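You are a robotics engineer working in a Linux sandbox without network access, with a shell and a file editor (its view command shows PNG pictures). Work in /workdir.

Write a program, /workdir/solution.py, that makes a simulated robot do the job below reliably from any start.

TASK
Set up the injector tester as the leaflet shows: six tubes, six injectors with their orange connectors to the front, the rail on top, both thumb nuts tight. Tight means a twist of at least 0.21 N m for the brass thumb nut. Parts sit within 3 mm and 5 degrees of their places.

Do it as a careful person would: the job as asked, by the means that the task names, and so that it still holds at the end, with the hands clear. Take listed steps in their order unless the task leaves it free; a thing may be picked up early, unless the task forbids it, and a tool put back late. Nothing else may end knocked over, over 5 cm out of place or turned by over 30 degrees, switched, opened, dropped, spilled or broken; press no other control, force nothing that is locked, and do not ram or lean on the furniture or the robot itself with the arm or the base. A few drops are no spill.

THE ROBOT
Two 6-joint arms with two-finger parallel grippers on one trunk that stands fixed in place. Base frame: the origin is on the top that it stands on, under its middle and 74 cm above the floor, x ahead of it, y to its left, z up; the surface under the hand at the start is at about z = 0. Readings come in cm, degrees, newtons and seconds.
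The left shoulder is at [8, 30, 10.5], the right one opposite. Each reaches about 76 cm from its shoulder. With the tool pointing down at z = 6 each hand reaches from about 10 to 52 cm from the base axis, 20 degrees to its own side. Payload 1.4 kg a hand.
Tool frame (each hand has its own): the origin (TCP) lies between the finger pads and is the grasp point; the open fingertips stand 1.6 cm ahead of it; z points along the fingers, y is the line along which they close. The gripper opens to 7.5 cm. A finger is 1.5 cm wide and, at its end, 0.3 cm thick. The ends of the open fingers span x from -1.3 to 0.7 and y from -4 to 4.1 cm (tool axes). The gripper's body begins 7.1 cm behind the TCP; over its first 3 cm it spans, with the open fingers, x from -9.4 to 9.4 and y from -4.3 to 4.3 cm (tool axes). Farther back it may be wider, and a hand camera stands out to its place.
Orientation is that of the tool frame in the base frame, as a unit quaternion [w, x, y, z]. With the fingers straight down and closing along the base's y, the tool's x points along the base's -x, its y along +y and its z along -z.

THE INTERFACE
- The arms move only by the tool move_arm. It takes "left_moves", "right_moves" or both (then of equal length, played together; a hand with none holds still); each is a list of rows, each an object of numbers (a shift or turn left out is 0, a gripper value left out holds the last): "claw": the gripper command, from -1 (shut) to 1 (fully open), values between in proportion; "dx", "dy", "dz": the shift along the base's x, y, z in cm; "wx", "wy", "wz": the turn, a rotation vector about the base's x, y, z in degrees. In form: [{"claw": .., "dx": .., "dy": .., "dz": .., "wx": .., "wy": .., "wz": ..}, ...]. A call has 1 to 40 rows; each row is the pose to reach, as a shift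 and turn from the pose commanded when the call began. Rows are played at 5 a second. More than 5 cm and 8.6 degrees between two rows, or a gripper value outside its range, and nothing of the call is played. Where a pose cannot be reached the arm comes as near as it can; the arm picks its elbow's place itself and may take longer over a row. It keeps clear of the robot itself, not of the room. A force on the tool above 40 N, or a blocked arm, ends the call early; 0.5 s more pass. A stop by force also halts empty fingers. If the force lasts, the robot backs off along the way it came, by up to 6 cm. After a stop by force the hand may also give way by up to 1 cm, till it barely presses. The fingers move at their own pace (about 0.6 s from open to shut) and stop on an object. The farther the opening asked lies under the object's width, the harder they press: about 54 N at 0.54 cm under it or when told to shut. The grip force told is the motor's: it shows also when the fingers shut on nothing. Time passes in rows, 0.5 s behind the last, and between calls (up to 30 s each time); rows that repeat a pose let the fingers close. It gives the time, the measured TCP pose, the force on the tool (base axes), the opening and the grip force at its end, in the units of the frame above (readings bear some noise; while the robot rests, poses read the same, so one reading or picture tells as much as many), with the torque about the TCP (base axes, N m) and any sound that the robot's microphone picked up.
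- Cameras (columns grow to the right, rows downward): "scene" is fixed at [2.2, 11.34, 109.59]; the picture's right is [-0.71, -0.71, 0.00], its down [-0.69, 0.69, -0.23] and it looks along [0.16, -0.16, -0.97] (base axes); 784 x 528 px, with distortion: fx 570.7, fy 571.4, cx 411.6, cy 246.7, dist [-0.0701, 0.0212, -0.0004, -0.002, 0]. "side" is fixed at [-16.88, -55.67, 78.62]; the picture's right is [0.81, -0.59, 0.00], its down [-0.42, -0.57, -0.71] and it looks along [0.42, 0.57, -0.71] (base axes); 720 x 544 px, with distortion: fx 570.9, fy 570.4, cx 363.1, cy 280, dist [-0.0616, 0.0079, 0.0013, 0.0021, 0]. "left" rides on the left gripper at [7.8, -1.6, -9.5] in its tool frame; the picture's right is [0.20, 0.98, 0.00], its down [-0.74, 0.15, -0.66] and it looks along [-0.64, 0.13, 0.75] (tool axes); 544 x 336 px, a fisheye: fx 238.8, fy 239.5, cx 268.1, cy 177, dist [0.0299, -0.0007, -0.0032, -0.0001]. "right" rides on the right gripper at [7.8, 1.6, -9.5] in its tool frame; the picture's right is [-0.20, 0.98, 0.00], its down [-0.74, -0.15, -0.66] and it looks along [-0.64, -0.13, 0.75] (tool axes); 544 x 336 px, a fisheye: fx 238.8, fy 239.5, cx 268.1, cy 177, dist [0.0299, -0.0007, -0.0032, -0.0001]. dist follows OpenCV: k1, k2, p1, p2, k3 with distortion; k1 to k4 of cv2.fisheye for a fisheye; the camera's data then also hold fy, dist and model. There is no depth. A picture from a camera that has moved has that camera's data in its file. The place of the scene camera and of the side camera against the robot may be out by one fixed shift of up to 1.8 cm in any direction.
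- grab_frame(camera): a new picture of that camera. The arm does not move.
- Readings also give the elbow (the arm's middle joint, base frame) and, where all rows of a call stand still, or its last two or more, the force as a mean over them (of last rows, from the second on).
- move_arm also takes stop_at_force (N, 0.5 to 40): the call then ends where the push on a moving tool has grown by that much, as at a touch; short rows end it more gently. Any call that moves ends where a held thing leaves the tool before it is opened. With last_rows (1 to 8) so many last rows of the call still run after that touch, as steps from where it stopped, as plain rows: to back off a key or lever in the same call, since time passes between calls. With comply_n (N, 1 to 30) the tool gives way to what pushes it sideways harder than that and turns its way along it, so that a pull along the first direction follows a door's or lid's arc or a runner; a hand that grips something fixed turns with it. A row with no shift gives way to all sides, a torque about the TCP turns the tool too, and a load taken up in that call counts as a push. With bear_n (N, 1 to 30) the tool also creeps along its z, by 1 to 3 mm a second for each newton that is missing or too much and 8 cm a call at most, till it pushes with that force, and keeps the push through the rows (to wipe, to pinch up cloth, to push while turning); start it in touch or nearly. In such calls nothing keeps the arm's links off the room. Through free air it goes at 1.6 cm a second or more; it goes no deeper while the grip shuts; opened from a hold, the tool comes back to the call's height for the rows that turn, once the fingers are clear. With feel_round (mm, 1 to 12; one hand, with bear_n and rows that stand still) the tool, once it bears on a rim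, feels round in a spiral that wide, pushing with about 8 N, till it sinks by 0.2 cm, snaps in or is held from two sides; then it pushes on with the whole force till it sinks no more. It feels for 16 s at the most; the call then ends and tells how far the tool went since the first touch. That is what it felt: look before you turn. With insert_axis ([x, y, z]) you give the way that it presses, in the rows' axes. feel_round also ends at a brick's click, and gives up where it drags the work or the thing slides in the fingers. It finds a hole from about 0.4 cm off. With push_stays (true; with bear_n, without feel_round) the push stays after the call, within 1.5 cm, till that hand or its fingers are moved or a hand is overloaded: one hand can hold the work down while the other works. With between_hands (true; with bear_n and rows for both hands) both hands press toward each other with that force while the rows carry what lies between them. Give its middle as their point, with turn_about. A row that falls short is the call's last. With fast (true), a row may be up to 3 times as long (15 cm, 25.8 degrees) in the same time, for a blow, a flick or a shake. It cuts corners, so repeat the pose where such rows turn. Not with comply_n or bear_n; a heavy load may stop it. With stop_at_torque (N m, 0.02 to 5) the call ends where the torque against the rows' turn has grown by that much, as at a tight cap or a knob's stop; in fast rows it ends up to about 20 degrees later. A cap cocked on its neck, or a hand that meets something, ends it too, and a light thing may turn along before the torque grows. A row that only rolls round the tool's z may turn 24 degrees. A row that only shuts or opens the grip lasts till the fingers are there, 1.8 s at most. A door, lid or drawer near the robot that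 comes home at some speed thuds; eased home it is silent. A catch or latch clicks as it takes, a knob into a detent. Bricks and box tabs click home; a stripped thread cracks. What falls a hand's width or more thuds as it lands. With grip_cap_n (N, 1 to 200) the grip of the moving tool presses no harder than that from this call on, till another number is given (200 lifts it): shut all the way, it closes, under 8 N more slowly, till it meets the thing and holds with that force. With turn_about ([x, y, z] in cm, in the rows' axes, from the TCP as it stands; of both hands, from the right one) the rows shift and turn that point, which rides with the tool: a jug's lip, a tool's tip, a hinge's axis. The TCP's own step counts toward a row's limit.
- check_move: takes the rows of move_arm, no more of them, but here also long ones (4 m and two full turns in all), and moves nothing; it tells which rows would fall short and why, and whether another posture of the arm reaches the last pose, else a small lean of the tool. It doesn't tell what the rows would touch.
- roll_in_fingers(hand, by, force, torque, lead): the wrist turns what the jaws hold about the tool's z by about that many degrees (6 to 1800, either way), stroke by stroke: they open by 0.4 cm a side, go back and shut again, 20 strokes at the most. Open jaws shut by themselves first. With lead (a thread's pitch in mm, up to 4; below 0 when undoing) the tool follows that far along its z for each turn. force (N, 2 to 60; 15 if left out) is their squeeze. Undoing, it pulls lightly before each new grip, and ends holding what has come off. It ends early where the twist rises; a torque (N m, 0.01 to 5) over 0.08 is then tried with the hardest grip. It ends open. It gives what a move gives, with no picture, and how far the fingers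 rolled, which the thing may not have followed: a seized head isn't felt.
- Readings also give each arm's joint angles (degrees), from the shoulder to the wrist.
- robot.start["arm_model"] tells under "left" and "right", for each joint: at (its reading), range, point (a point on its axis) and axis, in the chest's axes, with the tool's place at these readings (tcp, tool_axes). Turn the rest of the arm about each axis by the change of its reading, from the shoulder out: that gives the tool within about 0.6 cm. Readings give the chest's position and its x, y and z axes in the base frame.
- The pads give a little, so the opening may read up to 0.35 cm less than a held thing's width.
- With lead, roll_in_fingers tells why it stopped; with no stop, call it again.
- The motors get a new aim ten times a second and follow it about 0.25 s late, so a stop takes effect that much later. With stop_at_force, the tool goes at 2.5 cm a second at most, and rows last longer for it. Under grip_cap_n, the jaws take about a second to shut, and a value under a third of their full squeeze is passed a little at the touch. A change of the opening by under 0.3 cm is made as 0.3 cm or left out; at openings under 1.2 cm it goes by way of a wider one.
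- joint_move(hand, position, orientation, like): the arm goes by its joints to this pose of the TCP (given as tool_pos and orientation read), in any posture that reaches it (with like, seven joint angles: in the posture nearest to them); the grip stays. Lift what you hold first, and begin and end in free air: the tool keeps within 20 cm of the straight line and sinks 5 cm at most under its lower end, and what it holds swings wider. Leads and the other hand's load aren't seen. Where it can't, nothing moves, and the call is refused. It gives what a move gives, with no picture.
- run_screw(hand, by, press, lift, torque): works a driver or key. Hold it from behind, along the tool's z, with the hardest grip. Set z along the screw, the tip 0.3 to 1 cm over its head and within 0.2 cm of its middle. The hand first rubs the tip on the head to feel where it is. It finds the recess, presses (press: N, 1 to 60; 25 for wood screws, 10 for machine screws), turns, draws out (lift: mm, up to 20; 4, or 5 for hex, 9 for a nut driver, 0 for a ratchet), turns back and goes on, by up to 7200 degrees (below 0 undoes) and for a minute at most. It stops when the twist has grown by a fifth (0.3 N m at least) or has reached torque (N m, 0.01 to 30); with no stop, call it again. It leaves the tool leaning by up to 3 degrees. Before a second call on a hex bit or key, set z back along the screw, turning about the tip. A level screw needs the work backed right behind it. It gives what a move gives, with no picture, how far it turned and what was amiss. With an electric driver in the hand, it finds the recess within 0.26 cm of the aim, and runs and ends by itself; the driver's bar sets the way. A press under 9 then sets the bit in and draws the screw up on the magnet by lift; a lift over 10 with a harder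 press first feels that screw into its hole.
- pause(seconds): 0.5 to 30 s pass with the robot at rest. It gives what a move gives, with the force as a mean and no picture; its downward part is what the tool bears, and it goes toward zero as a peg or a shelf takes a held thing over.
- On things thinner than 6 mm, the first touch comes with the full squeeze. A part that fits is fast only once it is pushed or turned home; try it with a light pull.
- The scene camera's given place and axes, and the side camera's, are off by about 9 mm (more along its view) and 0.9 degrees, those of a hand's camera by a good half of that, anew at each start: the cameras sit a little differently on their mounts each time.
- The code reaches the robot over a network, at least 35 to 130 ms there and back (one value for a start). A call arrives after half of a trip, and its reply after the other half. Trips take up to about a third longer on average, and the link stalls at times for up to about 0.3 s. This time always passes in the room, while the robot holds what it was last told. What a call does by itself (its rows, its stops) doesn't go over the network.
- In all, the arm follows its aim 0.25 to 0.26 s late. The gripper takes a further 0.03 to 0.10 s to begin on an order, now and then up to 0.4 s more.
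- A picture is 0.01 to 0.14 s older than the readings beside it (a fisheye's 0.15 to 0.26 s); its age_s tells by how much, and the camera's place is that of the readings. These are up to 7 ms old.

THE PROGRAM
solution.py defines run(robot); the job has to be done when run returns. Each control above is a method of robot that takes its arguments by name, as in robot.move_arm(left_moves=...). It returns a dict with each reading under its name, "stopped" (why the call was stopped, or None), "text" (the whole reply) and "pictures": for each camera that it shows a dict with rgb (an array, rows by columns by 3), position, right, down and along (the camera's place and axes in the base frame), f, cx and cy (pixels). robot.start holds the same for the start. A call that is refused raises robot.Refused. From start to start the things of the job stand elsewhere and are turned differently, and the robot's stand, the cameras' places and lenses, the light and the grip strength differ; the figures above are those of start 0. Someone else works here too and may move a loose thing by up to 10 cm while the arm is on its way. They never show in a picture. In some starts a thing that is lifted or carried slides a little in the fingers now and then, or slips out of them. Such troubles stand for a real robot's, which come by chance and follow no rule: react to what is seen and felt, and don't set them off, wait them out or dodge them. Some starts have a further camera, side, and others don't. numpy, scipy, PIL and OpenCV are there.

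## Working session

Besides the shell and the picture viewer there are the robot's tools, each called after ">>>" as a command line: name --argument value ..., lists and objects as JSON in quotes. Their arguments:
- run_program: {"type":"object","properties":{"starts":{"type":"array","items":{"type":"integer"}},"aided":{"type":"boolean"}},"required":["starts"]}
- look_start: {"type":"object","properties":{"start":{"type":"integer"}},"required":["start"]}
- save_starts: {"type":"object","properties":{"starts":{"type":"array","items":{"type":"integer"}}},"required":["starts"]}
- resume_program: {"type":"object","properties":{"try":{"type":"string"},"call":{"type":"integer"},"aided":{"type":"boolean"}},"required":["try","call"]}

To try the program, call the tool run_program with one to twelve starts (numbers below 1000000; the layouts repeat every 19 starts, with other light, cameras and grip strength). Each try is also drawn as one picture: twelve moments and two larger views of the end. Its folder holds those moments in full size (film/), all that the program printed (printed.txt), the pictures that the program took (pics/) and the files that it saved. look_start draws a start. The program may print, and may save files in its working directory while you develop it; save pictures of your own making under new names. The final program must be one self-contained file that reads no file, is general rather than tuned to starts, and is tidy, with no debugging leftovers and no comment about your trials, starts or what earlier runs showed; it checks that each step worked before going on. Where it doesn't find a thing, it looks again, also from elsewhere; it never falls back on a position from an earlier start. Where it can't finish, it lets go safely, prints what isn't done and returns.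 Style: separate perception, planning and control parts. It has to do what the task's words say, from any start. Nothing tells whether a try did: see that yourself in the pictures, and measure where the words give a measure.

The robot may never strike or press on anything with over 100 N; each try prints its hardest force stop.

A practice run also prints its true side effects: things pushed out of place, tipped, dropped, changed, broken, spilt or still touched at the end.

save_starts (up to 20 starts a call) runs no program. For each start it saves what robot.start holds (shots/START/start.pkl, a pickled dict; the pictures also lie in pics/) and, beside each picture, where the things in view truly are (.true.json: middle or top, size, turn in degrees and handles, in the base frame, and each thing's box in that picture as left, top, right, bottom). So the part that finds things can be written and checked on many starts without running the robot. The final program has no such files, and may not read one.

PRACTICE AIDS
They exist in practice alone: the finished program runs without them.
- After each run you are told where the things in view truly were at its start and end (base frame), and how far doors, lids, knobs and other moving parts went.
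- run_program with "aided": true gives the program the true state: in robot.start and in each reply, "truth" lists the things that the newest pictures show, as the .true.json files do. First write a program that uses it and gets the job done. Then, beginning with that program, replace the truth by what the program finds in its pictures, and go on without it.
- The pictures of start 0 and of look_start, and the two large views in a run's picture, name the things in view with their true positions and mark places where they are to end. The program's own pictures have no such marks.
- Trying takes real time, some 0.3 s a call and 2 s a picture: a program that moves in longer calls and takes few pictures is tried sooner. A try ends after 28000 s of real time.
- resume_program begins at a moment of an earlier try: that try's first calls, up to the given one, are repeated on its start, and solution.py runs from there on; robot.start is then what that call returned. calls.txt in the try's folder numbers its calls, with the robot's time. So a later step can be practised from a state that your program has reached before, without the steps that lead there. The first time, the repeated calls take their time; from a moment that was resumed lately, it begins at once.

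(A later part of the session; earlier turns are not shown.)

```bash
cd /workdir/dev; cat src/30_picture.py src/40_fit.py src/50_calib.py
```

```text
# ======================================================================================
# Perception: pictures
# ======================================================================================

WOOD = np.array([0.72, 0.61, 0.47], np.float32)


def ramp(value, zero, one):
    return np.clip((value - zero) / (one - zero), 0, 1)


def likeness(colours, paint):
    """How much colours (balanced on the bench's wood) look like a paint, from 0 to 1."""
    r, g, b = colours[..., 0], colours[..., 1], colours[..., 2]
    light = (r + g + b) / 3
    warm = (r - b) / (r + b + 0.04)
    ruddy = (r - g) / (r + g + 0.04)
    if paint == "black":
        return ramp(light, 0.45, 0.27) * ramp(warm, 0.42, 0.25)
    if paint == "slate":
        return ramp(warm, 0.16, 0.05)
    if paint == "blue":
        return ramp(warm, -0.07, -0.2)
    if paint == "green":
        return ramp(ruddy, -0.02, -0.12) * ramp(g - b, 0, 0.05)
    if paint == "steel":
        return ramp(np.abs(warm - 0.03), 0.15, 0.08) * ramp(light, 0.22, 0.35)
    if paint == "white":
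        return ramp(np.abs(warm - 0.02), 0.16, 0.08) * ramp(light, 0.35, 0.55)
    if paint == "glass":
        return ramp(warm, 0.195, 0.14) * ramp(light, 0.2, 0.3)
    if paint == "red":
        return ramp(ruddy, 0.2, 0.42)
    if paint == "orange":
        return ramp(ruddy, 0.13, 0.22) * ramp(ruddy, 0.58, 0.46) * ramp(warm, 0.3, 0.48)
    if paint == "brass":
        return ramp((g - b) / (g + b + 0.04), 0.2, 0.38) * ramp(ruddy, 0.36, 0.26)
    raise ValueError(paint)


class Picture:
    """One camera picture with its lens model."""

    def __init__(self, data):
        axes = np.array([data["right"], data["down"], data["along"]], float).T
        self.pose = make_pose(data["position"], Rotation.from_matrix(axes).as_matrix())
        self.focal = np.array([data["f"], data.get("fy", data["f"])], float)
        self.middle = np.array([data["cx"], data["cy"]], float)
        self.dist = np.array(data.get("dist", np.zeros(5)), float)
        self.fisheye = data.get("model") == "fisheye"
        self.raw = cv2.GaussianBlur(np.asarray(data["rgb"], np.float32) / 255, (0, 0), 0.6)
        self.colours = self.raw
        self.open = np.ones(self.raw.shape[:2], np.uint8)

    def project(self, points):
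        """Pixels of points that are given in the camera's frame."""
        k = self.dist
        if self.fisheye:
            r = np.hypot(points[..., 0], points[..., 1]) + 1e-9
            t = np.arctan2(r, points[..., 2])
            s = np.minimum(t * t, 2.0)
            flat = points[..., :2] * (t * (1 + s * (k[0] + s * (k[1] + s * (k[2] + s * k[3])))) / r)[..., None]
        else:
            depth = np.maximum(points[..., 2], 1e-3)
            x, y = points[..., 0] / depth, points[..., 1] / depth
            s = x * x + y * y
            scale = 1 + s * (k[0] + s * (k[1] + s * k[4]))
            flat = np.stack([x * scale + 2 * k[2] * x * y + k[3] * (s + 2 * x * x),
                             y * scale + k[2] * (s + 2 * y * y) + 2 * k[3] * x * y], -1)
        return flat * self.focal + self.middle

    def pixels(self, points):
        """Pixels of points that are given in the base frame."""
        return self.project(transform(inverse(self.pose), points))

    def shows(self, pixels, border=4):
        rows, columns = self.raw.shape[:2]
        inside = np.all((pixels > border) & (pixels < np.array([columns, rows]) - 1 - border), -1)
        if self.fisheye:
            inside &= np.linalg.norm(pixels - [columns / 2, rows / 2], axis=-1) < columns / 2 - 6 - border
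        cells = np.clip(pixels, 0, [columns - 1, rows - 1]).astype(int)
        return inside & (self.open[cells[..., 1], cells[..., 0]] > 0)

    def cover(self, balls):
        """Leave out the part of the picture that some balls (x, y, z, radius) hide."""
        for ball, local in zip(balls, transform(inverse(self.pose), balls[:, :3])):
            if local[2] > max(ball[3], 0.4 * np.hypot(local[0], local[1])):
                radius = ball[3] * self.focal[0] / (np.linalg.norm(local) if self.fisheye else local[2])
                cv2.circle(self.open, self.project(local).astype(int).tolist(), int(radius), 0, -1)

    def sample(self, pixels, image=None):
        """Colours at a two-dimensional array of pixels."""
        pixels = pixels.astype(np.float32)
        return cv2.remap(self.colours if image is None else image, pixels[..., 0], pixels[..., 1],
                         cv2.INTER_LINEAR, borderMode=cv2.BORDER_REPLICATE)

    def balance(self, middle_y, fallback=None):
        """Scale the colours so that the bench has the colour WOOD. Returns the gains."""
        x, y = np.meshgrid(np.arange(8, 58, 1.0), middle_y + np.arange(-48, 48, 1.0))
        pixels = self.pixels(np.stack([x, y, 0 * x], -1))
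        seen = self.sample(pixels, self.raw)[self.shows(pixels)]
        r, g, b = seen.T
        wood = seen[(r > 1.15 * b) & (r < 2.1 * b) & (r < 1.4 * g) & (g > 1.08 * b) & (g > 0.27)]
        gains = WOOD / np.median(wood, 0) if len(wood) > 150 else fallback
        if gains is not None:
            self.colours = self.raw * np.float32(gains)
        return gains


# ======================================================================================
# Perception: fitting shapes to their outlines in a picture
# ======================================================================================

# The bench's ledge is red and the leaflet white too, so against these any edge counts a little.
ALSO_BEHIND = {"white": "glass", "red": "red"}


def dip(inner, middle, outer):
    """By what share the middle colours are darker than those on both sides."""
    inner, middle, outer = inner.sum(-1), middle.sum(-1), outer.sum(-1)
    return np.maximum(0, 1 - middle / ((inner + outer) / 2 - np.abs(inner - outer) / 4 + 0.02))


class Outline:
    """The visible outline of some bodies in a picture, and how it moves with a frame that carries them."""

    def __init__(self, picture, bodies, screens, frame):
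        eye = picture.pose[:3, 3]
        chunks, paints, owners = [np.zeros((0, 9))], [], []
        for index, body in enumerate(bodies):
            local_eye = transform(inverse(body.pose), eye)
            for piece in body.shape:
                if piece.paint is None:
                    continue
                points, tangents, outward = piece.outline(local_eye)
                keep = np.ones(len(points), bool)
                before = points + (0.06 if isinstance(piece, Solid) else 1.0) * unit(local_eye - points)
                beyond = local_eye + 3 * (points + 0.05 * outward - local_eye)
                for solid in body.solids:
                    if solid is not piece and solid.paint != "glass" and keep.any():
                        tested = beyond if solid.paint == piece.paint else before
                        keep[keep] = ~solid.hides(local_eye, tested[keep], -0.01)
                turn = body.pose[:3, :3].T
                chunks.append(np.c_[transform(body.pose, points), tangents @ turn, outward @ turn][keep])
                paints += [piece.paint] * keep.sum()
                owners += [index] * keep.sum()
        table, paints, owners = np.vstack(chunks), np.array(paints, str), np.array(owners, int)
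        keep = picture.shows(picture.pixels(table[:, :3]))
        for index, body in enumerate(list(bodies) + list(screens)):
            tested = keep & (owners != index)
            keep[tested] = ~body.hides(eye, table[tested, :3] + 0.3 * unit(eye - table[tested, :3]))
        self.share = keep.sum() / max(1, len(keep))
        points, tangents, outward = table[keep, :3], table[keep, 3:6], table[keep, 6:]
        self.picture, self.paints, self.owners, self.points = picture, paints[keep], owners[keep], points
        self.pixels = picture.pixels(points)
        slopes = np.stack([picture.pixels(points + 1e-3 * axis) - self.pixels for axis in np.eye(3)], -1) / 1e-3
        normals = unit(np.einsum("nij,nj->ni", slopes, tangents))[:, ::-1] * [1, -1]
        self.normals = normals * np.sign(np.einsum("ni,nij,nj->n", normals, slopes, outward))[:, None]
        slopes = slopes @ frame[:3, :3]
        levers = transform(inverse(frame), points)
        self.motion = np.concatenate([slopes, np.cross(levers[:, None, :], slopes)], -1)

    def __len__(self):
        return len(self.pixels)

    def _contrast(self, inner, middle, outer):
        """How well the colours across the outline (a row for each point) suit its paints."""
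        change = np.linalg.norm(inner - outer, axis=-1)
        score = ramp(change, 0.02, 0.2)
        for paint in set(self.paints):
            rows = self.paints == paint
            if paint == "any":
                score[rows] *= 0.5
            elif paint == "glass":
                score[rows] = 0.5 * ramp(change[rows], 0.015, 0.1)
            elif paint == "line":
                score[rows] = 0.6 * ramp(dip(inner[rows], middle[rows], outer[rows]), 0.01, 0.15)
            elif paint == "shade":
                score[rows] = ramp(inner[rows].sum(-1) / (outer[rows].sum(-1) + 0.02), 0.95, 0.6)
            else:
                least = 0.3 * likeness(inner[rows], ALSO_BEHIND[paint]) if paint in ALSO_BEHIND else 0
                score[rows] = np.sqrt(score[rows]) * np.maximum(
                    likeness(inner[rows], paint) - likeness(outer[rows], paint), least)
        return score

    def scores(self, twists, depth):
        """Mean contrast of the outline when the frame moves by each of the twists."""
        pixels = self.pixels[:, None] + (self.motion @ twists.T).transpose(0, 2, 1)
        across = depth * self.normals[:, None]
        return self._contrast(*[self.picture.sample(pixels + k * across) for k in (-1, 0, 1)]).mean(0)

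    def edges(self, reach):
        """For each point: how many pixels outward the edge lies, and how clear it is."""
        steps = np.arange(-reach - 2.5, reach + 2.6, 0.5)
        lines = self.pixels[:, None] + steps[:, None] * self.normals[:, None]
        along = self.normals[:, None, ::-1] * [1, -1]
        colours = sum(self.picture.sample(lines + k * along) for k in (-1, 0, 1)) / 3
        slope = np.where((self.paints == "line")[:, None], dip(colours[:, 1:-7], colours[:, 4:-4], colours[:, 7:-1]),
                         np.linalg.norm(colours[:, 5:-3] - colours[:, 3:-5], axis=-1))
        before, peak, after = slope[:, :-2], slope[:, 1:-1], slope[:, 2:]
        clear = self._contrast(colours[:, 1:-9], colours[:, 5:-5], colours[:, 9:-1])
        clear *= (peak >= before) & (peak > after)
        steps = steps[5:-5]
        best = np.arange(len(self)), np.argmax(clear * np.sqrt(peak) * np.exp(-(steps / reach) ** 2), 1)
        fine = 0.25 * (after[best] - before[best]) / (2 * peak[best] - before[best] - after[best] + 1e-9)
        return steps[best[1]] + np.clip(fine, -0.5, 0.5), clear[best]

    def search(self, cov, rounds=4, count=700):
        """The twist within cov that lays the outline best on the picture."""
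        random = np.random.default_rng(0)
        mean, root, precision = np.zeros(6), 1.3 * np.linalg.cholesky(cov), np.linalg.inv(cov)
        for _ in range(rounds):
            twists = mean + random.normal(size=(count, 6)) @ root.T
            twists[0] = mean
            blur = np.median(np.linalg.norm(self.motion @ root, axis=(1, 2)))
            scores = self.scores(twists, np.clip(0.3 * blur, 2, 5))
            scores *= np.exp(-0.01 * np.sum(twists @ precision * twists, 1))
            best = twists[np.argsort(-scores)[:count // 25]]
            mean = best[0]
            root = np.linalg.cholesky(np.cov(best.T) + 0.03 * root @ root.T)
        return mean


class Match:
    """The result of a fit: the frame's pose and what the picture told about it.

    count points of the outline, a share of all, lie open to the camera; quality is how many of these lie on edges.
    """

    def __init__(self, pose, precision, information, quality, outline):
        self.pose, self.information, self.quality = pose, information, quality
        self.cov = np.linalg.inv(precision + information)
        self.count, self.share = len(outline), outline.share


EDGE_NOISE = 1.5


def fit_outline(picture, bodies, screens, frame, cov, search=True):
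    """Move a frame, and the bodies with it, within cov until their outlines lie on the picture's edges."""
    precision = np.linalg.inv(cov)
    twist = np.zeros(6)

    def outline_at(twist):
        moved = frame @ from_twist(twist)
        carry = moved @ inverse(frame)
        return Outline(picture, [Body(b.shape, carry @ b.pose) for b in bodies], screens, moved)

    outline = outline_at(twist)
    if search and len(outline) >= 8:
        twist = outline.search(cov)
    for reach in (5, 3, 2):
        outline = outline_at(twist)
        if len(outline) < 8:
            return Match(frame, precision, np.zeros((6, 6)), 0.0, outline)
        offsets, clear = outline.edges(reach)
        rates = np.einsum("ni,nij->nj", outline.normals, outline.motion)
        step = np.zeros(6)
        for width in reach * np.array([0.8, 0.5, 0.35, 0.35]):
            weights = clear / (1 + ((offsets - rates @ step) / width) ** 2) / EDGE_NOISE**2
            information = rates.T * weights @ rates
            step = np.linalg.solve(information + precision, rates.T @ (weights * offsets) - precision @ twist)
        twist = twist_between(np.eye(4), from_twist(twist) @ from_twist(step))
    quality = np.mean((np.abs(offsets - rates @ step) < 1.2) & (clear > 0.15))
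    return Match(frame @ from_twist(twist), precision, information, quality, outline)


# ======================================================================================
# Perception: calibration of the arms against the stand
# ======================================================================================

def gravity_torques(points, axes, tool):
    """About how hard the arm's own weight turns each joint, in N m."""
    centres = np.vstack([(points[1:4] + points[2:5]) / 2, transform(tool, [[-4.4, 0, -14], [-4, 0, -8.5]])])
    weights = -0.0981 * np.array([1.3, 1.0, 0.5, 0.4, 0.7])
    levers = centres[None] - points[:, None]
    moments = (levers[..., 1] * axes[:, None, 0] - levers[..., 0] * axes[:, None, 1]) * weights
    return np.triu(moments, -1).sum(1)


class Calibration:
    """Where the stand is, and where each tool truly is for given joint readings.

    The unknowns are the stand's x, y and yaw and, for each arm, the joints' offsets, their
    sag under load, a small twist of the tool and a shift of the whole arm. Every sighting
    of the stand refines them.
    """

    SAG = DEG * np.array([0, 0.055, 0.13, 0.27, 0.62, 0])
    HOME = DEG * np.array([0, 25, 71, 84, 90, 0])
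    TOOL_NOISE = spread(0.06, 0.17)

    def __init__(self):
        self.restart(np.eye(4))

    def restart(self, stand):
        arm_mean = np.r_[np.zeros(6), self.SAG, -0.07, 0, -0.09, np.zeros(6)]
        self.prior = np.r_[stand[:2, 3], yaw_of(stand), arm_mean, arm_mean]
        self.cov = block_diag(np.diag([2, 2, 2 * DEG]) ** 2, *[self._arm_cov(hand) for hand in HANDS])
        self.values, self.precision = self.prior.copy(), np.linalg.inv(self.cov)
        self.sightings = []

    def _arm_cov(self, hand):
        """At home the fingertips are read nearly right, so the arm's shift makes up for its offsets there."""
        root = np.diag(np.r_[DEG * np.array([1, 1, 1.5, 3, 2.5, 3]), 0.35 * self.SAG + 1e-5,
                             0.06, 0.06, 0.1, 0.25 * DEG, 0.25 * DEG, 1e-5, 0.5, 0.5, 0.5])
        points, axes, tool = arm_chain(hand, self.HOME)
        root[18:] -= np.cross(axes, tool[:3, 3] - points).T @ root[:6]
        return root @ root.T

    @property
    def stand(self):
        return make_pose([self.values[0], self.values[1], 0], rot_z(self.values[2]))

    @staticmethod
    def _columns(hand):
        first = 3 + 21 * HANDS.index(hand)
        return slice(first, first + 21)

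    def _errors(self, hand):
        values = self.values[self._columns(hand)]
        return values[:6], values[6:12], values[12:18], values[18:]

    def _chain(self, hand, joints, torques=None):
        offsets, sag, twist, shift = self._errors(hand)
        if torques is None:
            torques = gravity_torques(*arm_chain(hand, joints))
        points, axes, tool = arm_chain(hand, joints + offsets + sag * torques)
        return points + shift, axes, shifted(tool @ from_twist(twist), shift)

    def tool(self, hand, joints):
        """The tool's true pose at these joint readings."""
        return self._chain(hand, joints)[2]

    def joints(self, hand, tool):
        """The joint readings at which the tool truly has this pose, or None."""
        offsets, sag, twist, shift = self._errors(hand)
        true = solve_joints(hand, shifted(tool, -shift) @ inverse(from_twist(twist)))
        if true is None:
            return None
        return true - offsets - sag * gravity_torques(*arm_chain(hand, true - offsets))

    def _linearised(self, hand, joints, torques):
        """The tool's pose in the stand's frame, and its twist for each unknown."""
        points, axes, tool = self._chain(hand, joints, torques)
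        by_joint = np.c_[np.cross(axes, tool[:3, 3] - points) @ tool[:3, :3], axes @ tool[:3, :3]].T
        rates = np.zeros((6, len(self.values)))
        rates[:, :3] = -adjoint(inverse(tool) @ self.stand)[:, [0, 1, 5]]
        rates[:, self._columns(hand)] = np.c_[by_joint, by_joint * torques, np.eye(6), np.eye(6, 3) @ tool[:3, :3].T]
        return inverse(self.stand) @ tool, rates

    def count(self, hand):
        """How many sightings of the stand there are from a hand."""
        return sum(sighting[0] == hand for sighting in self.sightings)

    def uncertainty(self, hand, joints):
        """Covariance of the tool's twist against the stand."""
        rates = self._linearised(hand, joints, gravity_torques(*arm_chain(hand, joints)))[1]
        return rates @ self.cov @ rates.T + self.TOOL_NOISE

    def add(self, hand, joints, tool_in_stand, information):
        """Take in where a picture showed the tool in the stand's frame."""
        weight = np.linalg.inv(np.linalg.inv(information + 1e-3 * np.eye(6)) + self.TOOL_NOISE)
        self.sightings = [old for old in self.sightings if old[0] != hand or np.abs(old[1] - joints).max() > 4 * DEG]
        self.sightings.append((hand, joints, gravity_torques(*arm_chain(hand, joints)), tool_in_stand, weight))
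        for robust in (False, True, True):
            normal, pull = self.precision.copy(), self.precision @ (self.prior - self.values)
            for hand, joints, torques, seen, weight in self.sightings:
                expected, rates = self._linearised(hand, joints, torques)
                miss = twist_between(expected, seen)
                weight = weight / (1 + robust * (miss @ weight @ miss) / 15)
                normal += rates.T @ weight @ rates
                pull += rates.T @ weight @ miss
            self.cov = np.linalg.inv(normal)
            self.values = self.values + self.cov @ pull
```

```bash
cd /workdir/dev; cat src/55_survey.py src/57_bench.py src/60_space.py
```

```text
# ======================================================================================
# Perception: searching the whole bench
# ======================================================================================

def patch(xs, ys, z):
    return np.array([[x, y, z] for x in xs for y in ys], float)


def circle(radius, z, count=8):
    return np.array([rot_z(2 * np.pi * k / count) @ [radius, 0, z] for k in range(count)])


def on_axis(*heights):
    return np.outer(heights, UP)


class Kind:
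    """A kind of thing: its shape, spots of known paint on it, and the poses in which it may rest.

    Around the first group of spots, at the distance halo, that paint should not show.
    """

    def __init__(self, name, shape, spots, halo, rests, number=1):
        self.name, self.shape, self.spots, self.halo, self.rests, self.number = name, shape, spots, halo, rests, number
        self.middle = spots[0][1].mean(0)
        self.size = np.ptp(surface_points(shape), axis=0).max()


def turns(rest, step_deg, first_deg=-180, last_deg=179):
    return [make_pose(rotation=rot_z(DEG * yaw)) @ rest for yaw in range(first_deg, last_deg + 1, step_deg)]


def lying(height, roll_deg=0):
    return make_pose(height * UP, rot_y(np.pi / 2) @ rot_z(roll_deg * DEG))


UPRIGHT = np.eye(4)
STANDS = Kind("stand", STAND, [("slate", patch(np.linspace(-4.3, 4.3, 4), np.linspace(-18.8, 18.8, 10), 1)),
                               ("black", patch([-4.3, 4.3], np.linspace(-17, 17, 10), 1))], 2.0,
              turns(UPRIGHT, 3, -45, 45))
LEAFLETS = Kind("leaflet", LEAFLET, [("white", np.vstack([patch([0.57 * z], np.linspace(-20.3, 20.3, 8), z)
                                                          for z in (1, 9, 17, 25)]))], 2.2, turns(UPRIGHT, 3, -30, 30))
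HOLDERS = Kind("holder", HOLDER, [("white", patch([-5.2, 0, 5.2], np.linspace(-6.9, 6.9, 7), 2))], 3.0,
               turns(UPRIGHT, 6, -90, 89))
TUBES = Kind("tube", TUBE, [("white", np.vstack([circle(1.1, 9.8), circle(1.1, 8.8)])),
                            ("glass", on_axis(1, 2.5, 4, 5.5, 7))], 1.3, [UPRIGHT, *turns(lying(1.5), 10)], 6)
INJECTORS = Kind("injector", INJECTOR, [("orange", patch([-1.5, -2.0], [-0.3, 0.3], 4.4)),
                                        ("black", on_axis(5, 5.8, 6.4))], 1.4,
                 [*turns(make_pose(0.6 * UP), 12), *turns(lying(0.93, 83), 12), *turns(lying(0.93, -83), 12)], 6)
RAILS = Kind("rail", RAIL, [("red", patch([-0.6, 0.6], np.linspace(-16.2, 16.2, 12), 1.5))], 2.2,
             [*turns(UPRIGHT, 3, -90, 89), *turns(lying(1.29), 3)])
NUTS = Kind("thumb nut", NUT, [("brass", circle(0.9, 1.4))], 1.3,
            [UPRIGHT, make_pose(1.8 * UP, rot_x(np.pi)), *turns(lying(1.38), 30)], 2)


class TopView:
    """A picture redrawn as seen from straight above, in layers that are true to scale at their heights."""

    CELL = 0.35
    UNSEEN = 0.45

    def __init__(self, picture, low, high):
        self.picture, self.layers = picture, {}
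        self.places = np.stack(np.meshgrid(*map(np.arange, low, high, [self.CELL] * 2), indexing="ij"), -1)

    def layer(self, height, paint):
        if height not in self.layers:
            pixels = self.picture.pixels(np.dstack([self.places, np.full(self.places.shape[:2], height)]))
            self.layers[height] = self.picture.shows(pixels, 0), self.picture.sample(pixels)
        if (height, paint) not in self.layers:
            shown, colours = self.layers[height]
            self.layers[height, paint] = np.where(shown, likeness(colours, paint), self.UNSEEN).astype(np.float32)
        return self.layers[height, paint]

    def mean_at(self, points, paint):
        """For each cell, how much the points, counted from there, look like the paint."""
        size = self.places.shape[1::-1]
        shifts = [np.float32([[1, 0, -round(y / self.CELL)], [0, 1, -round(x / self.CELL)]]) for x, y, _ in points]
        return sum(cv2.warpAffine(self.layer(round(point[2]), paint), shift, size, flags=cv2.INTER_NEAREST)
                   for point, shift in zip(points, shifts)) / len(points)

    def score(self, kind, pose):
        """For each cell, how much a thing at the pose, counted from there, suits the picture."""
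        groups = [(paint, transform(pose, points)) for paint, points in kind.spots]
        paint, points = groups[0]
        halo = (points[:, None] + circle(kind.halo, 0, 12)).reshape(-1, 3)
        hull = cv2.convexHull(points[:, :2].astype(np.float32))
        halo = halo[[cv2.pointPolygonTest(hull, tuple(p[:2]), True) < -0.9 * kind.halo for p in halo]]
        halo = halo[np.linspace(0, len(halo) - 1, min(len(halo), 10 + len(points) // 2)).astype(int)]
        return np.prod([self.mean_at(p, c) ** (1 if p is points else 0.5) for c, p in groups]
                       + [1 - self.mean_at(halo, paint)], axis=0)

    def guesses(self, kind, rests, least):
        """For each place that looks like a thing of the kind, its likeliest poses there."""
        rests = [shifted(rest, -transform(rest, kind.middle) * [1, 1, 0]) for rest in rests]
        scores = np.array([self.score(kind, rest) for rest in rests])
        best = scores.max(0)
        for _ in range(2 * kind.number + 2):
            cell = np.unravel_index(best.argmax(), best.shape)
            if best[cell] < least:
                return
            near = np.linalg.norm(self.places - self.places[cell], axis=-1) < 2 * kind.halo
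            best[np.linalg.norm(self.places - self.places[cell], axis=-1) < (2.6 if kind.number > 1 else 8)] = 0
            local, poses = scores[:, near], {}
            for k in np.argsort(-local.max(1)):
                if local[k].max() > 0.6 * local.max():
                    poses.setdefault(tuple(rests[k][2].round(2)),
                                     shifted(rests[k], [*self.places[near][local[k].argmax()], 0]))
            yield list(poses.values())


def on_bench(pose, shift, turn_deg, rise=0.1, tilt_deg=0.3):
    """Covariance, in its own axes, of the pose of a thing that rests on the bench."""
    back = block_diag(pose[:3, :3].T, pose[:3, :3].T)
    return back @ spread(np.array([shift, shift, rise]), np.array([tilt_deg, tilt_deg, turn_deg])) @ back.T


def fit_body(picture, shape, pose, cov, screens=(), search=True):
    return fit_outline(picture, [Body(shape, pose)], screens, pose, cov, search)


def find(view, kind, screens, fallen=False, rise=0.1, least=0.3):
    """Matches for the things of a kind that a top view shows; with fallen, also for those that are not upright.

    A loose thing is moved along the line of sight to the height at which it rests.
    """
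    rests = [rest for rest in kind.rests if fallen or tilt_of(rest) < 0.1]
    for poses in view.guesses(kind, rests, least):
        fits = [(fit_body(view.picture, kind.shape, pose, on_bench(pose, 0.35, 60 / kind.size, rise), screens), pose)
                for pose in poses]
        match, guess = max(fits, key=lambda fit: fit[0].quality)
        if kind is not STANDS:
            ray = match.pose[:3, 3] - view.picture.pose[:3, 3]
            match.pose = shifted(match.pose, ray * (guess[2, 3] - match.pose[2, 3]) / ray[2])
        yield match


# ======================================================================================
# Perception: what is known about the bench
# ======================================================================================

SEAT_Z = {TUBES: FLOOR_Z, INJECTORS: 10.4, RAILS: 16.0, NUTS: 19.3}
RAIL_TOP = 18.58
KINDS = (LEAFLETS, HOLDERS, RAILS, TUBES, INJECTORS, NUTS)
# The least quality of a match for a thing that is found in a top view, and for one that is seen again from near.
FOUND = {LEAFLETS: 0.55, HOLDERS: 0.55, RAILS: 0.8, TUBES: 0.68, INJECTORS: 0.62, NUTS: 0.72}
SEEN_AGAIN = {LEAFLETS: 0.55, HOLDERS: 0.5, RAILS: 0.58, TUBES: 0.62, INJECTORS: 0.67, NUTS: 0.68}
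DOUBTED, BELIEVED, CONFIRMED = range(3)


def is_seen(kind, match):
    return match.quality >= SEEN_AGAIN[kind] and match.share > 0.3


class Thing(Body):
    """A loose thing of some kind, and how far its pose is trusted."""

    def __init__(self, kind, pose, trust=DOUBTED):
        super().__init__(kind.shape, pose)
        self.kind, self.trust = kind, trust

    @property
    def middle(self):
        return transform(self.pose, self.kind.middle)

    def is_like(self, other):
        return cdist(self.surface[::2], other.surface).min(1).max() < 2.0

    def is_in_line(self, picture, other):
        """Whether two things would show in the same place of a picture."""
        ray = unit(self.middle - picture.pose[:3, 3])
        return np.linalg.norm(np.cross(ray, other.middle - self.middle)) < max(1.8, 0.2 * self.kind.size)


def between_pads(pose):
    """The pose in the tool frame into which the pads press a round part from a given pose in that frame."""
    held = transform(inverse(pose), [0, 0, 0.5]) * UP
    turn = Rotation.from_rotvec(np.cross(pose[:3, 2], unit(pose[:3, 2] * [1, 0, 1]))).as_matrix() @ pose[:3, :3]
    return make_pose(transform(pose, held) * [1, 0, 1] - turn @ held, turn)


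class Bench:
    """The stand, the parts that are in place in it, and the loose things around it."""

    def __init__(self, calibration):
        self.calibration = calibration
        self.things = []
        self.placed = {}

    @property
    def stand(self):
        return Body(STAND, self.calibration.stand)

    def seat(self, kind, slot):
        """The pose of a part that is in its place."""
        y = 0.0 if kind is RAILS else STUD_Y[slot] if kind is NUTS else HOLE_Y[slot]
        return self.calibration.stand @ make_pose([0, y, SEAT_Z[kind]])

    def part(self, kind, slot):
        return Body(kind.shape, self.calibration.stand @ self.placed[kind, slot])

    def put(self, kind, slot, rise=0.0):
        self.placed[kind, slot] = shifted(inverse(self.calibration.stand) @ self.seat(kind, slot), rise * UP)

    def loosen(self, kind, slot, pose):
        """Count a placed part as a loose thing at a pose, or as lost if there is none."""
        del self.placed[kind, slot]
        if pose is not None:
            self.things.append(Thing(kind, pose, CONFIRMED))

    def has_twin(self, thing):
        """Whether a thing is only another sighting of one that is trusted."""
        return any(other.trust != DOUBTED and np.linalg.norm(other.middle - thing.middle) < 1.3
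                   for other in self.loose(thing.kind) if other is not thing)

    def is_in_stand(self, pose):
        x, y, z = transform(inverse(self.calibration.stand), pose[:3, 3])
        return abs(x) < 2.5 and abs(y) < 17 and z > 1.5 and tilt_of(pose) < 0.4

    def occupants(self, kind, pose):
        """The loose things of a kind that are in the way of another one at a pose."""
        return [thing for thing in self.loose(kind) if thing.distance(Body(kind.shape, pose).surface).min() < 0.2]

    def loose(self, kind):
        return [thing for thing in self.things if thing.kind is kind]

    def bodies(self, *without):
        """All but the stand, and but some loose things or (kind, slot) pairs."""
        return ([self.part(*key) for key in self.placed if key not in without]
                + [thing for thing in self.things if thing not in without])

    def obstacles(self, *without):
        return [self.stand] + self.bodies(*without)

    def landmarks(self):
        """The stand and the parts that it holds in known poses, and the keys of these parts."""
        keys = [key for key in self.placed if key[0] is not NUTS]
        return [self.stand] + [self.part(*key) for key in keys], keys

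    def missing(self):
        """The kinds of which fewer things are known than there are."""
        return [kind for kind in KINDS if len(self.loose(kind)) + sum(k is kind for k, _ in self.placed) < kind.number]

    def take_in(self, view, screens, kinds, fallen=False, rise=0.1):
        """Add the things that a top view shows and that are new, and doubt those that it lacks."""
        for kind in kinds:
            hiding = screens + self.obstacles(*[t for t in self.things if t.kind is kind or t.kind is not LEAFLETS])
            matches = [match for match in find(view, kind, hiding, fallen, rise)
                       if match.quality >= FOUND[kind] and match.share > 0.4]
            shown = [Thing(kind, self.part(*key).pose) for key in self.placed if key[0] is kind]
            for match in sorted(matches, key=lambda match: -match.quality):
                new = Thing(kind, match.pose)
                if len(shown) <= kind.number and not any(new.is_in_line(view.picture, other) for other in shown):
                    shown.append(new)
                    if not any(new.is_like(known) for known in self.loose(kind)):
                        self.things.append(new)
            for thing in self.loose(kind):
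                if not any(thing.is_like(other) for other in shown) and self.is_gone(view.picture, thing, screens):
                    thing.trust = DOUBTED

    def is_gone(self, picture, thing, screens):
        match = fit_body(picture, thing.shape, thing.pose, on_bench(thing.pose, 0.5, 3), screens + self.obstacles(thing))
        return match.share > 0.7 and match.quality < FOUND[thing.kind] - 0.15


# ======================================================================================
# Planning: free space and paths
# ======================================================================================

def tool_pose(position, heading, tilt, lean=0.0):
    """A tool that points down, tilted toward heading and leaning about that direction."""
    return make_pose(position, rot_z(heading) @ rot_x(lean) @ rot_y(-tilt) @ TOOL_DOWN)


def park_pose(hand):
    heading = 105 * DEG * SIDE[hand]
    return tool_pose(arm_base(hand) + rot_z(heading) @ [31, 0, 14.5], heading, 26 * DEG)


def berth(hand, joints, tool):
    """Balls round an arm that the other one has to keep out of."""
    return np.vstack(arm_balls(hand, joints, tool)) + [0, 0, 0, 2.5]


def parked_berth(hand):
    """The berth of the other arm while it is parked."""
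    other = HANDS[1 - HANDS.index(hand)]
    return berth(other, solve_joints(other, park_pose(other)), park_pose(other))


def straight(start, end, step=1.5, turn_deg=5.0):
    """Poses on the straight way from start (left out) to end."""
    shift = end[:3, 3] - start[:3, 3]
    turn = twist_between(start, end)[3:]
    count = int(max(np.linalg.norm(shift) / step, np.linalg.norm(turn) / DEG / turn_deg)) + 1
    return [shifted(start @ from_twist(np.r_[0, 0, 0, turn * k / count]), shift * k / count)
            for k in range(1, count + 1)]


def as_balls(bodies):
    """The surfaces of some bodies as balls without a radius."""
    points = np.vstack([np.zeros((0, 3)), *[body.surface for body in bodies]])
    return np.c_[points, np.zeros(len(points))]


class Space:
    """The room that one arm has, with a given opening and load, among the things around it."""

    def __init__(self, hand, calibration, obstacles, balls, width, load=None):
        self.hand, self.calibration = hand, calibration
        self.balls = np.vstack([as_balls(obstacles), balls, TRUNK_BALLS])
        carried = [Body(gripper_shape(hand, round(width, 1)), np.eye(4))] + ([load] if load else [])
        solids = [(body.pose, solid) for body in carried for solid in body.solids]
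        self.normals = np.vstack([solid.normals @ pose[:3, :3].T for pose, solid in solids])
        self.offsets = np.hstack([solid.offsets + solid.normals @ pose[:3, :3].T @ pose[:3, 3]
                                  for pose, solid in solids])
        self.firsts = np.cumsum([0] + [len(solid.offsets) for _, solid in solids[:-1]])
        self.corners = np.vstack([transform(pose, solid.corners) for pose, solid in solids])

    def joints(self, tool):
        return self.calibration.joints(self.hand, tool)

    def slack(self, tool):
        return joint_slack(self.joints(tool))

    def lowest(self, tool):
        """Height of the lowest point of the gripper, its camera and its load."""
        camera = HAND_BALLS[self.hand][-1]
        return min(transform(tool, self.corners)[:, 2].min(), transform(tool, camera[:3])[2] - camera[3])

    def gap(self, tool):
        """The least distance (up to 3 cm) to anything but the bench; below 0 if the pose is not possible."""
        joints = self.joints(tool)
        if joint_slack(joints) < 0 or self.lowest(tool) < -0.3:
            return -9.0
        near, far = arm_balls(self.hand, joints, tool)
        balls = np.vstack([self.balls, near])
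        to_links = (cdist(far[:, :3], balls[:, :3]) - far[:, 3:]).min(0) - balls[:, 3]
        local = transform(inverse(tool), balls[:, :3])
        reach = balls[:, 3:] + 3
        close = np.all((local > self.corners.min(0) - reach) & (local < self.corners.max(0) + reach), 1)
        heights = local[close] @ self.normals.T - self.offsets
        to_hand = np.maximum.reduceat(heights, self.firsts, 1).min(1) - balls[close, 3]
        return min(to_links.min() - 0.5, to_hand.min(initial=3.0))

    def least_gap(self, poses, enough=-np.inf):
        """The least gap over some poses; the search ends at the first that is under enough."""
        least = 3.0
        for pose in poses:
            least = min(least, self.gap(pose))
            if least < enough:
                break
        return least

    def raised(self, tool, height, inward=0.0):
        """A pose above tool, tilted outward as far as the wrist needs, with nothing below height."""
        out = unit((tool[:3, 3] - arm_base(self.hand)) * [1, 1, 0])
        for back, tilt in itertools.product((0, 4, 8), DEG * np.arange(0, 70, 4)):
            turn = Rotation.from_rotvec(tilt * np.cross(out, UP)).as_matrix()
            pose = make_pose(tool[:3, 3] - (inward + back) * out, turn @ tool[:3, :3])
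            pose = shifted(pose, max(0, height - self.lowest(pose)) * UP)
            if self.slack(pose) > 1:
                return pose
        return None

    def swing(self, start, end):
        """Poses on the way on which all joints turn evenly."""
        first, last = self.joints(start), self.joints(end)
        count = int(np.max(np.abs(last - first) / DEG / [2.5, 2.5, 3, 4, 4, 5])) + 1
        return [self.calibration.tool(self.hand, joints) for joints in np.linspace(first, last, count + 1)[1:]]

    def passable(self, way, start, margin):
        """Whether a way keeps the margin, but for its ends, which may lie nearer to things."""
        ends = [(pose, min(self.gap(pose), self.lowest(pose)) - 0.15) for pose in (start, way[-1])]
        for pose in way[len(way) // 2::4] + way[::-1]:
            needed = min([margin] + [gap + 0.1 * np.linalg.norm(pose[:3, 3] - end[:3, 3]) for end, gap in ends])
            if min(self.gap(pose), self.lowest(pose)) < max(needed, -1):
                return False
        return True

    def way(self, start, end, height=0.0, margin=1.5):
        """A free way from start to end that crosses at least at the given height, or None."""
        for inward, rise in itertools.product((0, 8, 16), (0, 4, 8, 12, 17, 23)):
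            above = self.raised(start, height + rise, inward), self.raised(end, height + rise, inward)
            if above[0] is None or above[1] is None:
                continue
            for climb in (straight, self.swing):
                way = climb(start, above[0]) + self.swing(*above) + climb(above[1], end)
                if self.passable(way, start, margin):
                    return way
        return self.detour(start, end, margin)

    def detour(self, start, end, margin, tries=400):
        """A free way found by growing two trees of random postures toward each other, or None."""
        random = np.random.default_rng(0)
        trees = [[(self.joints(pose), [pose])] for pose in (start, end)]
        for attempt in range(tries):
            grown, other = trees[attempt % 2], trees[1 - attempt % 2]
            joints, way = grown[random.integers(len(grown))]
            joints = joints + DEG * random.normal(size=6) * [15, 15, 15, 20, 12, 25] * random.uniform(0.2, 1.5)
            pose = self.calibration.tool(self.hand, joints)
            if self.gap(pose) < 0 or not np.allclose(self.joints(pose), joints, atol=0.01):
                continue
            branch = self.swing(way[-1], pose)
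            if self.passable(branch, way[-1], margin):
                grown.append((joints, way + branch))
                rest = min(other, key=lambda node: np.linalg.norm(node[0] - joints))[1]
                link = self.swing(pose, rest[-1])
                if self.gap(pose) >= margin and self.passable(link, pose, margin):
                    whole = way + branch + link + rest[::-1]
                    return whole[::-1] if attempt % 2 else whole
        return None
```

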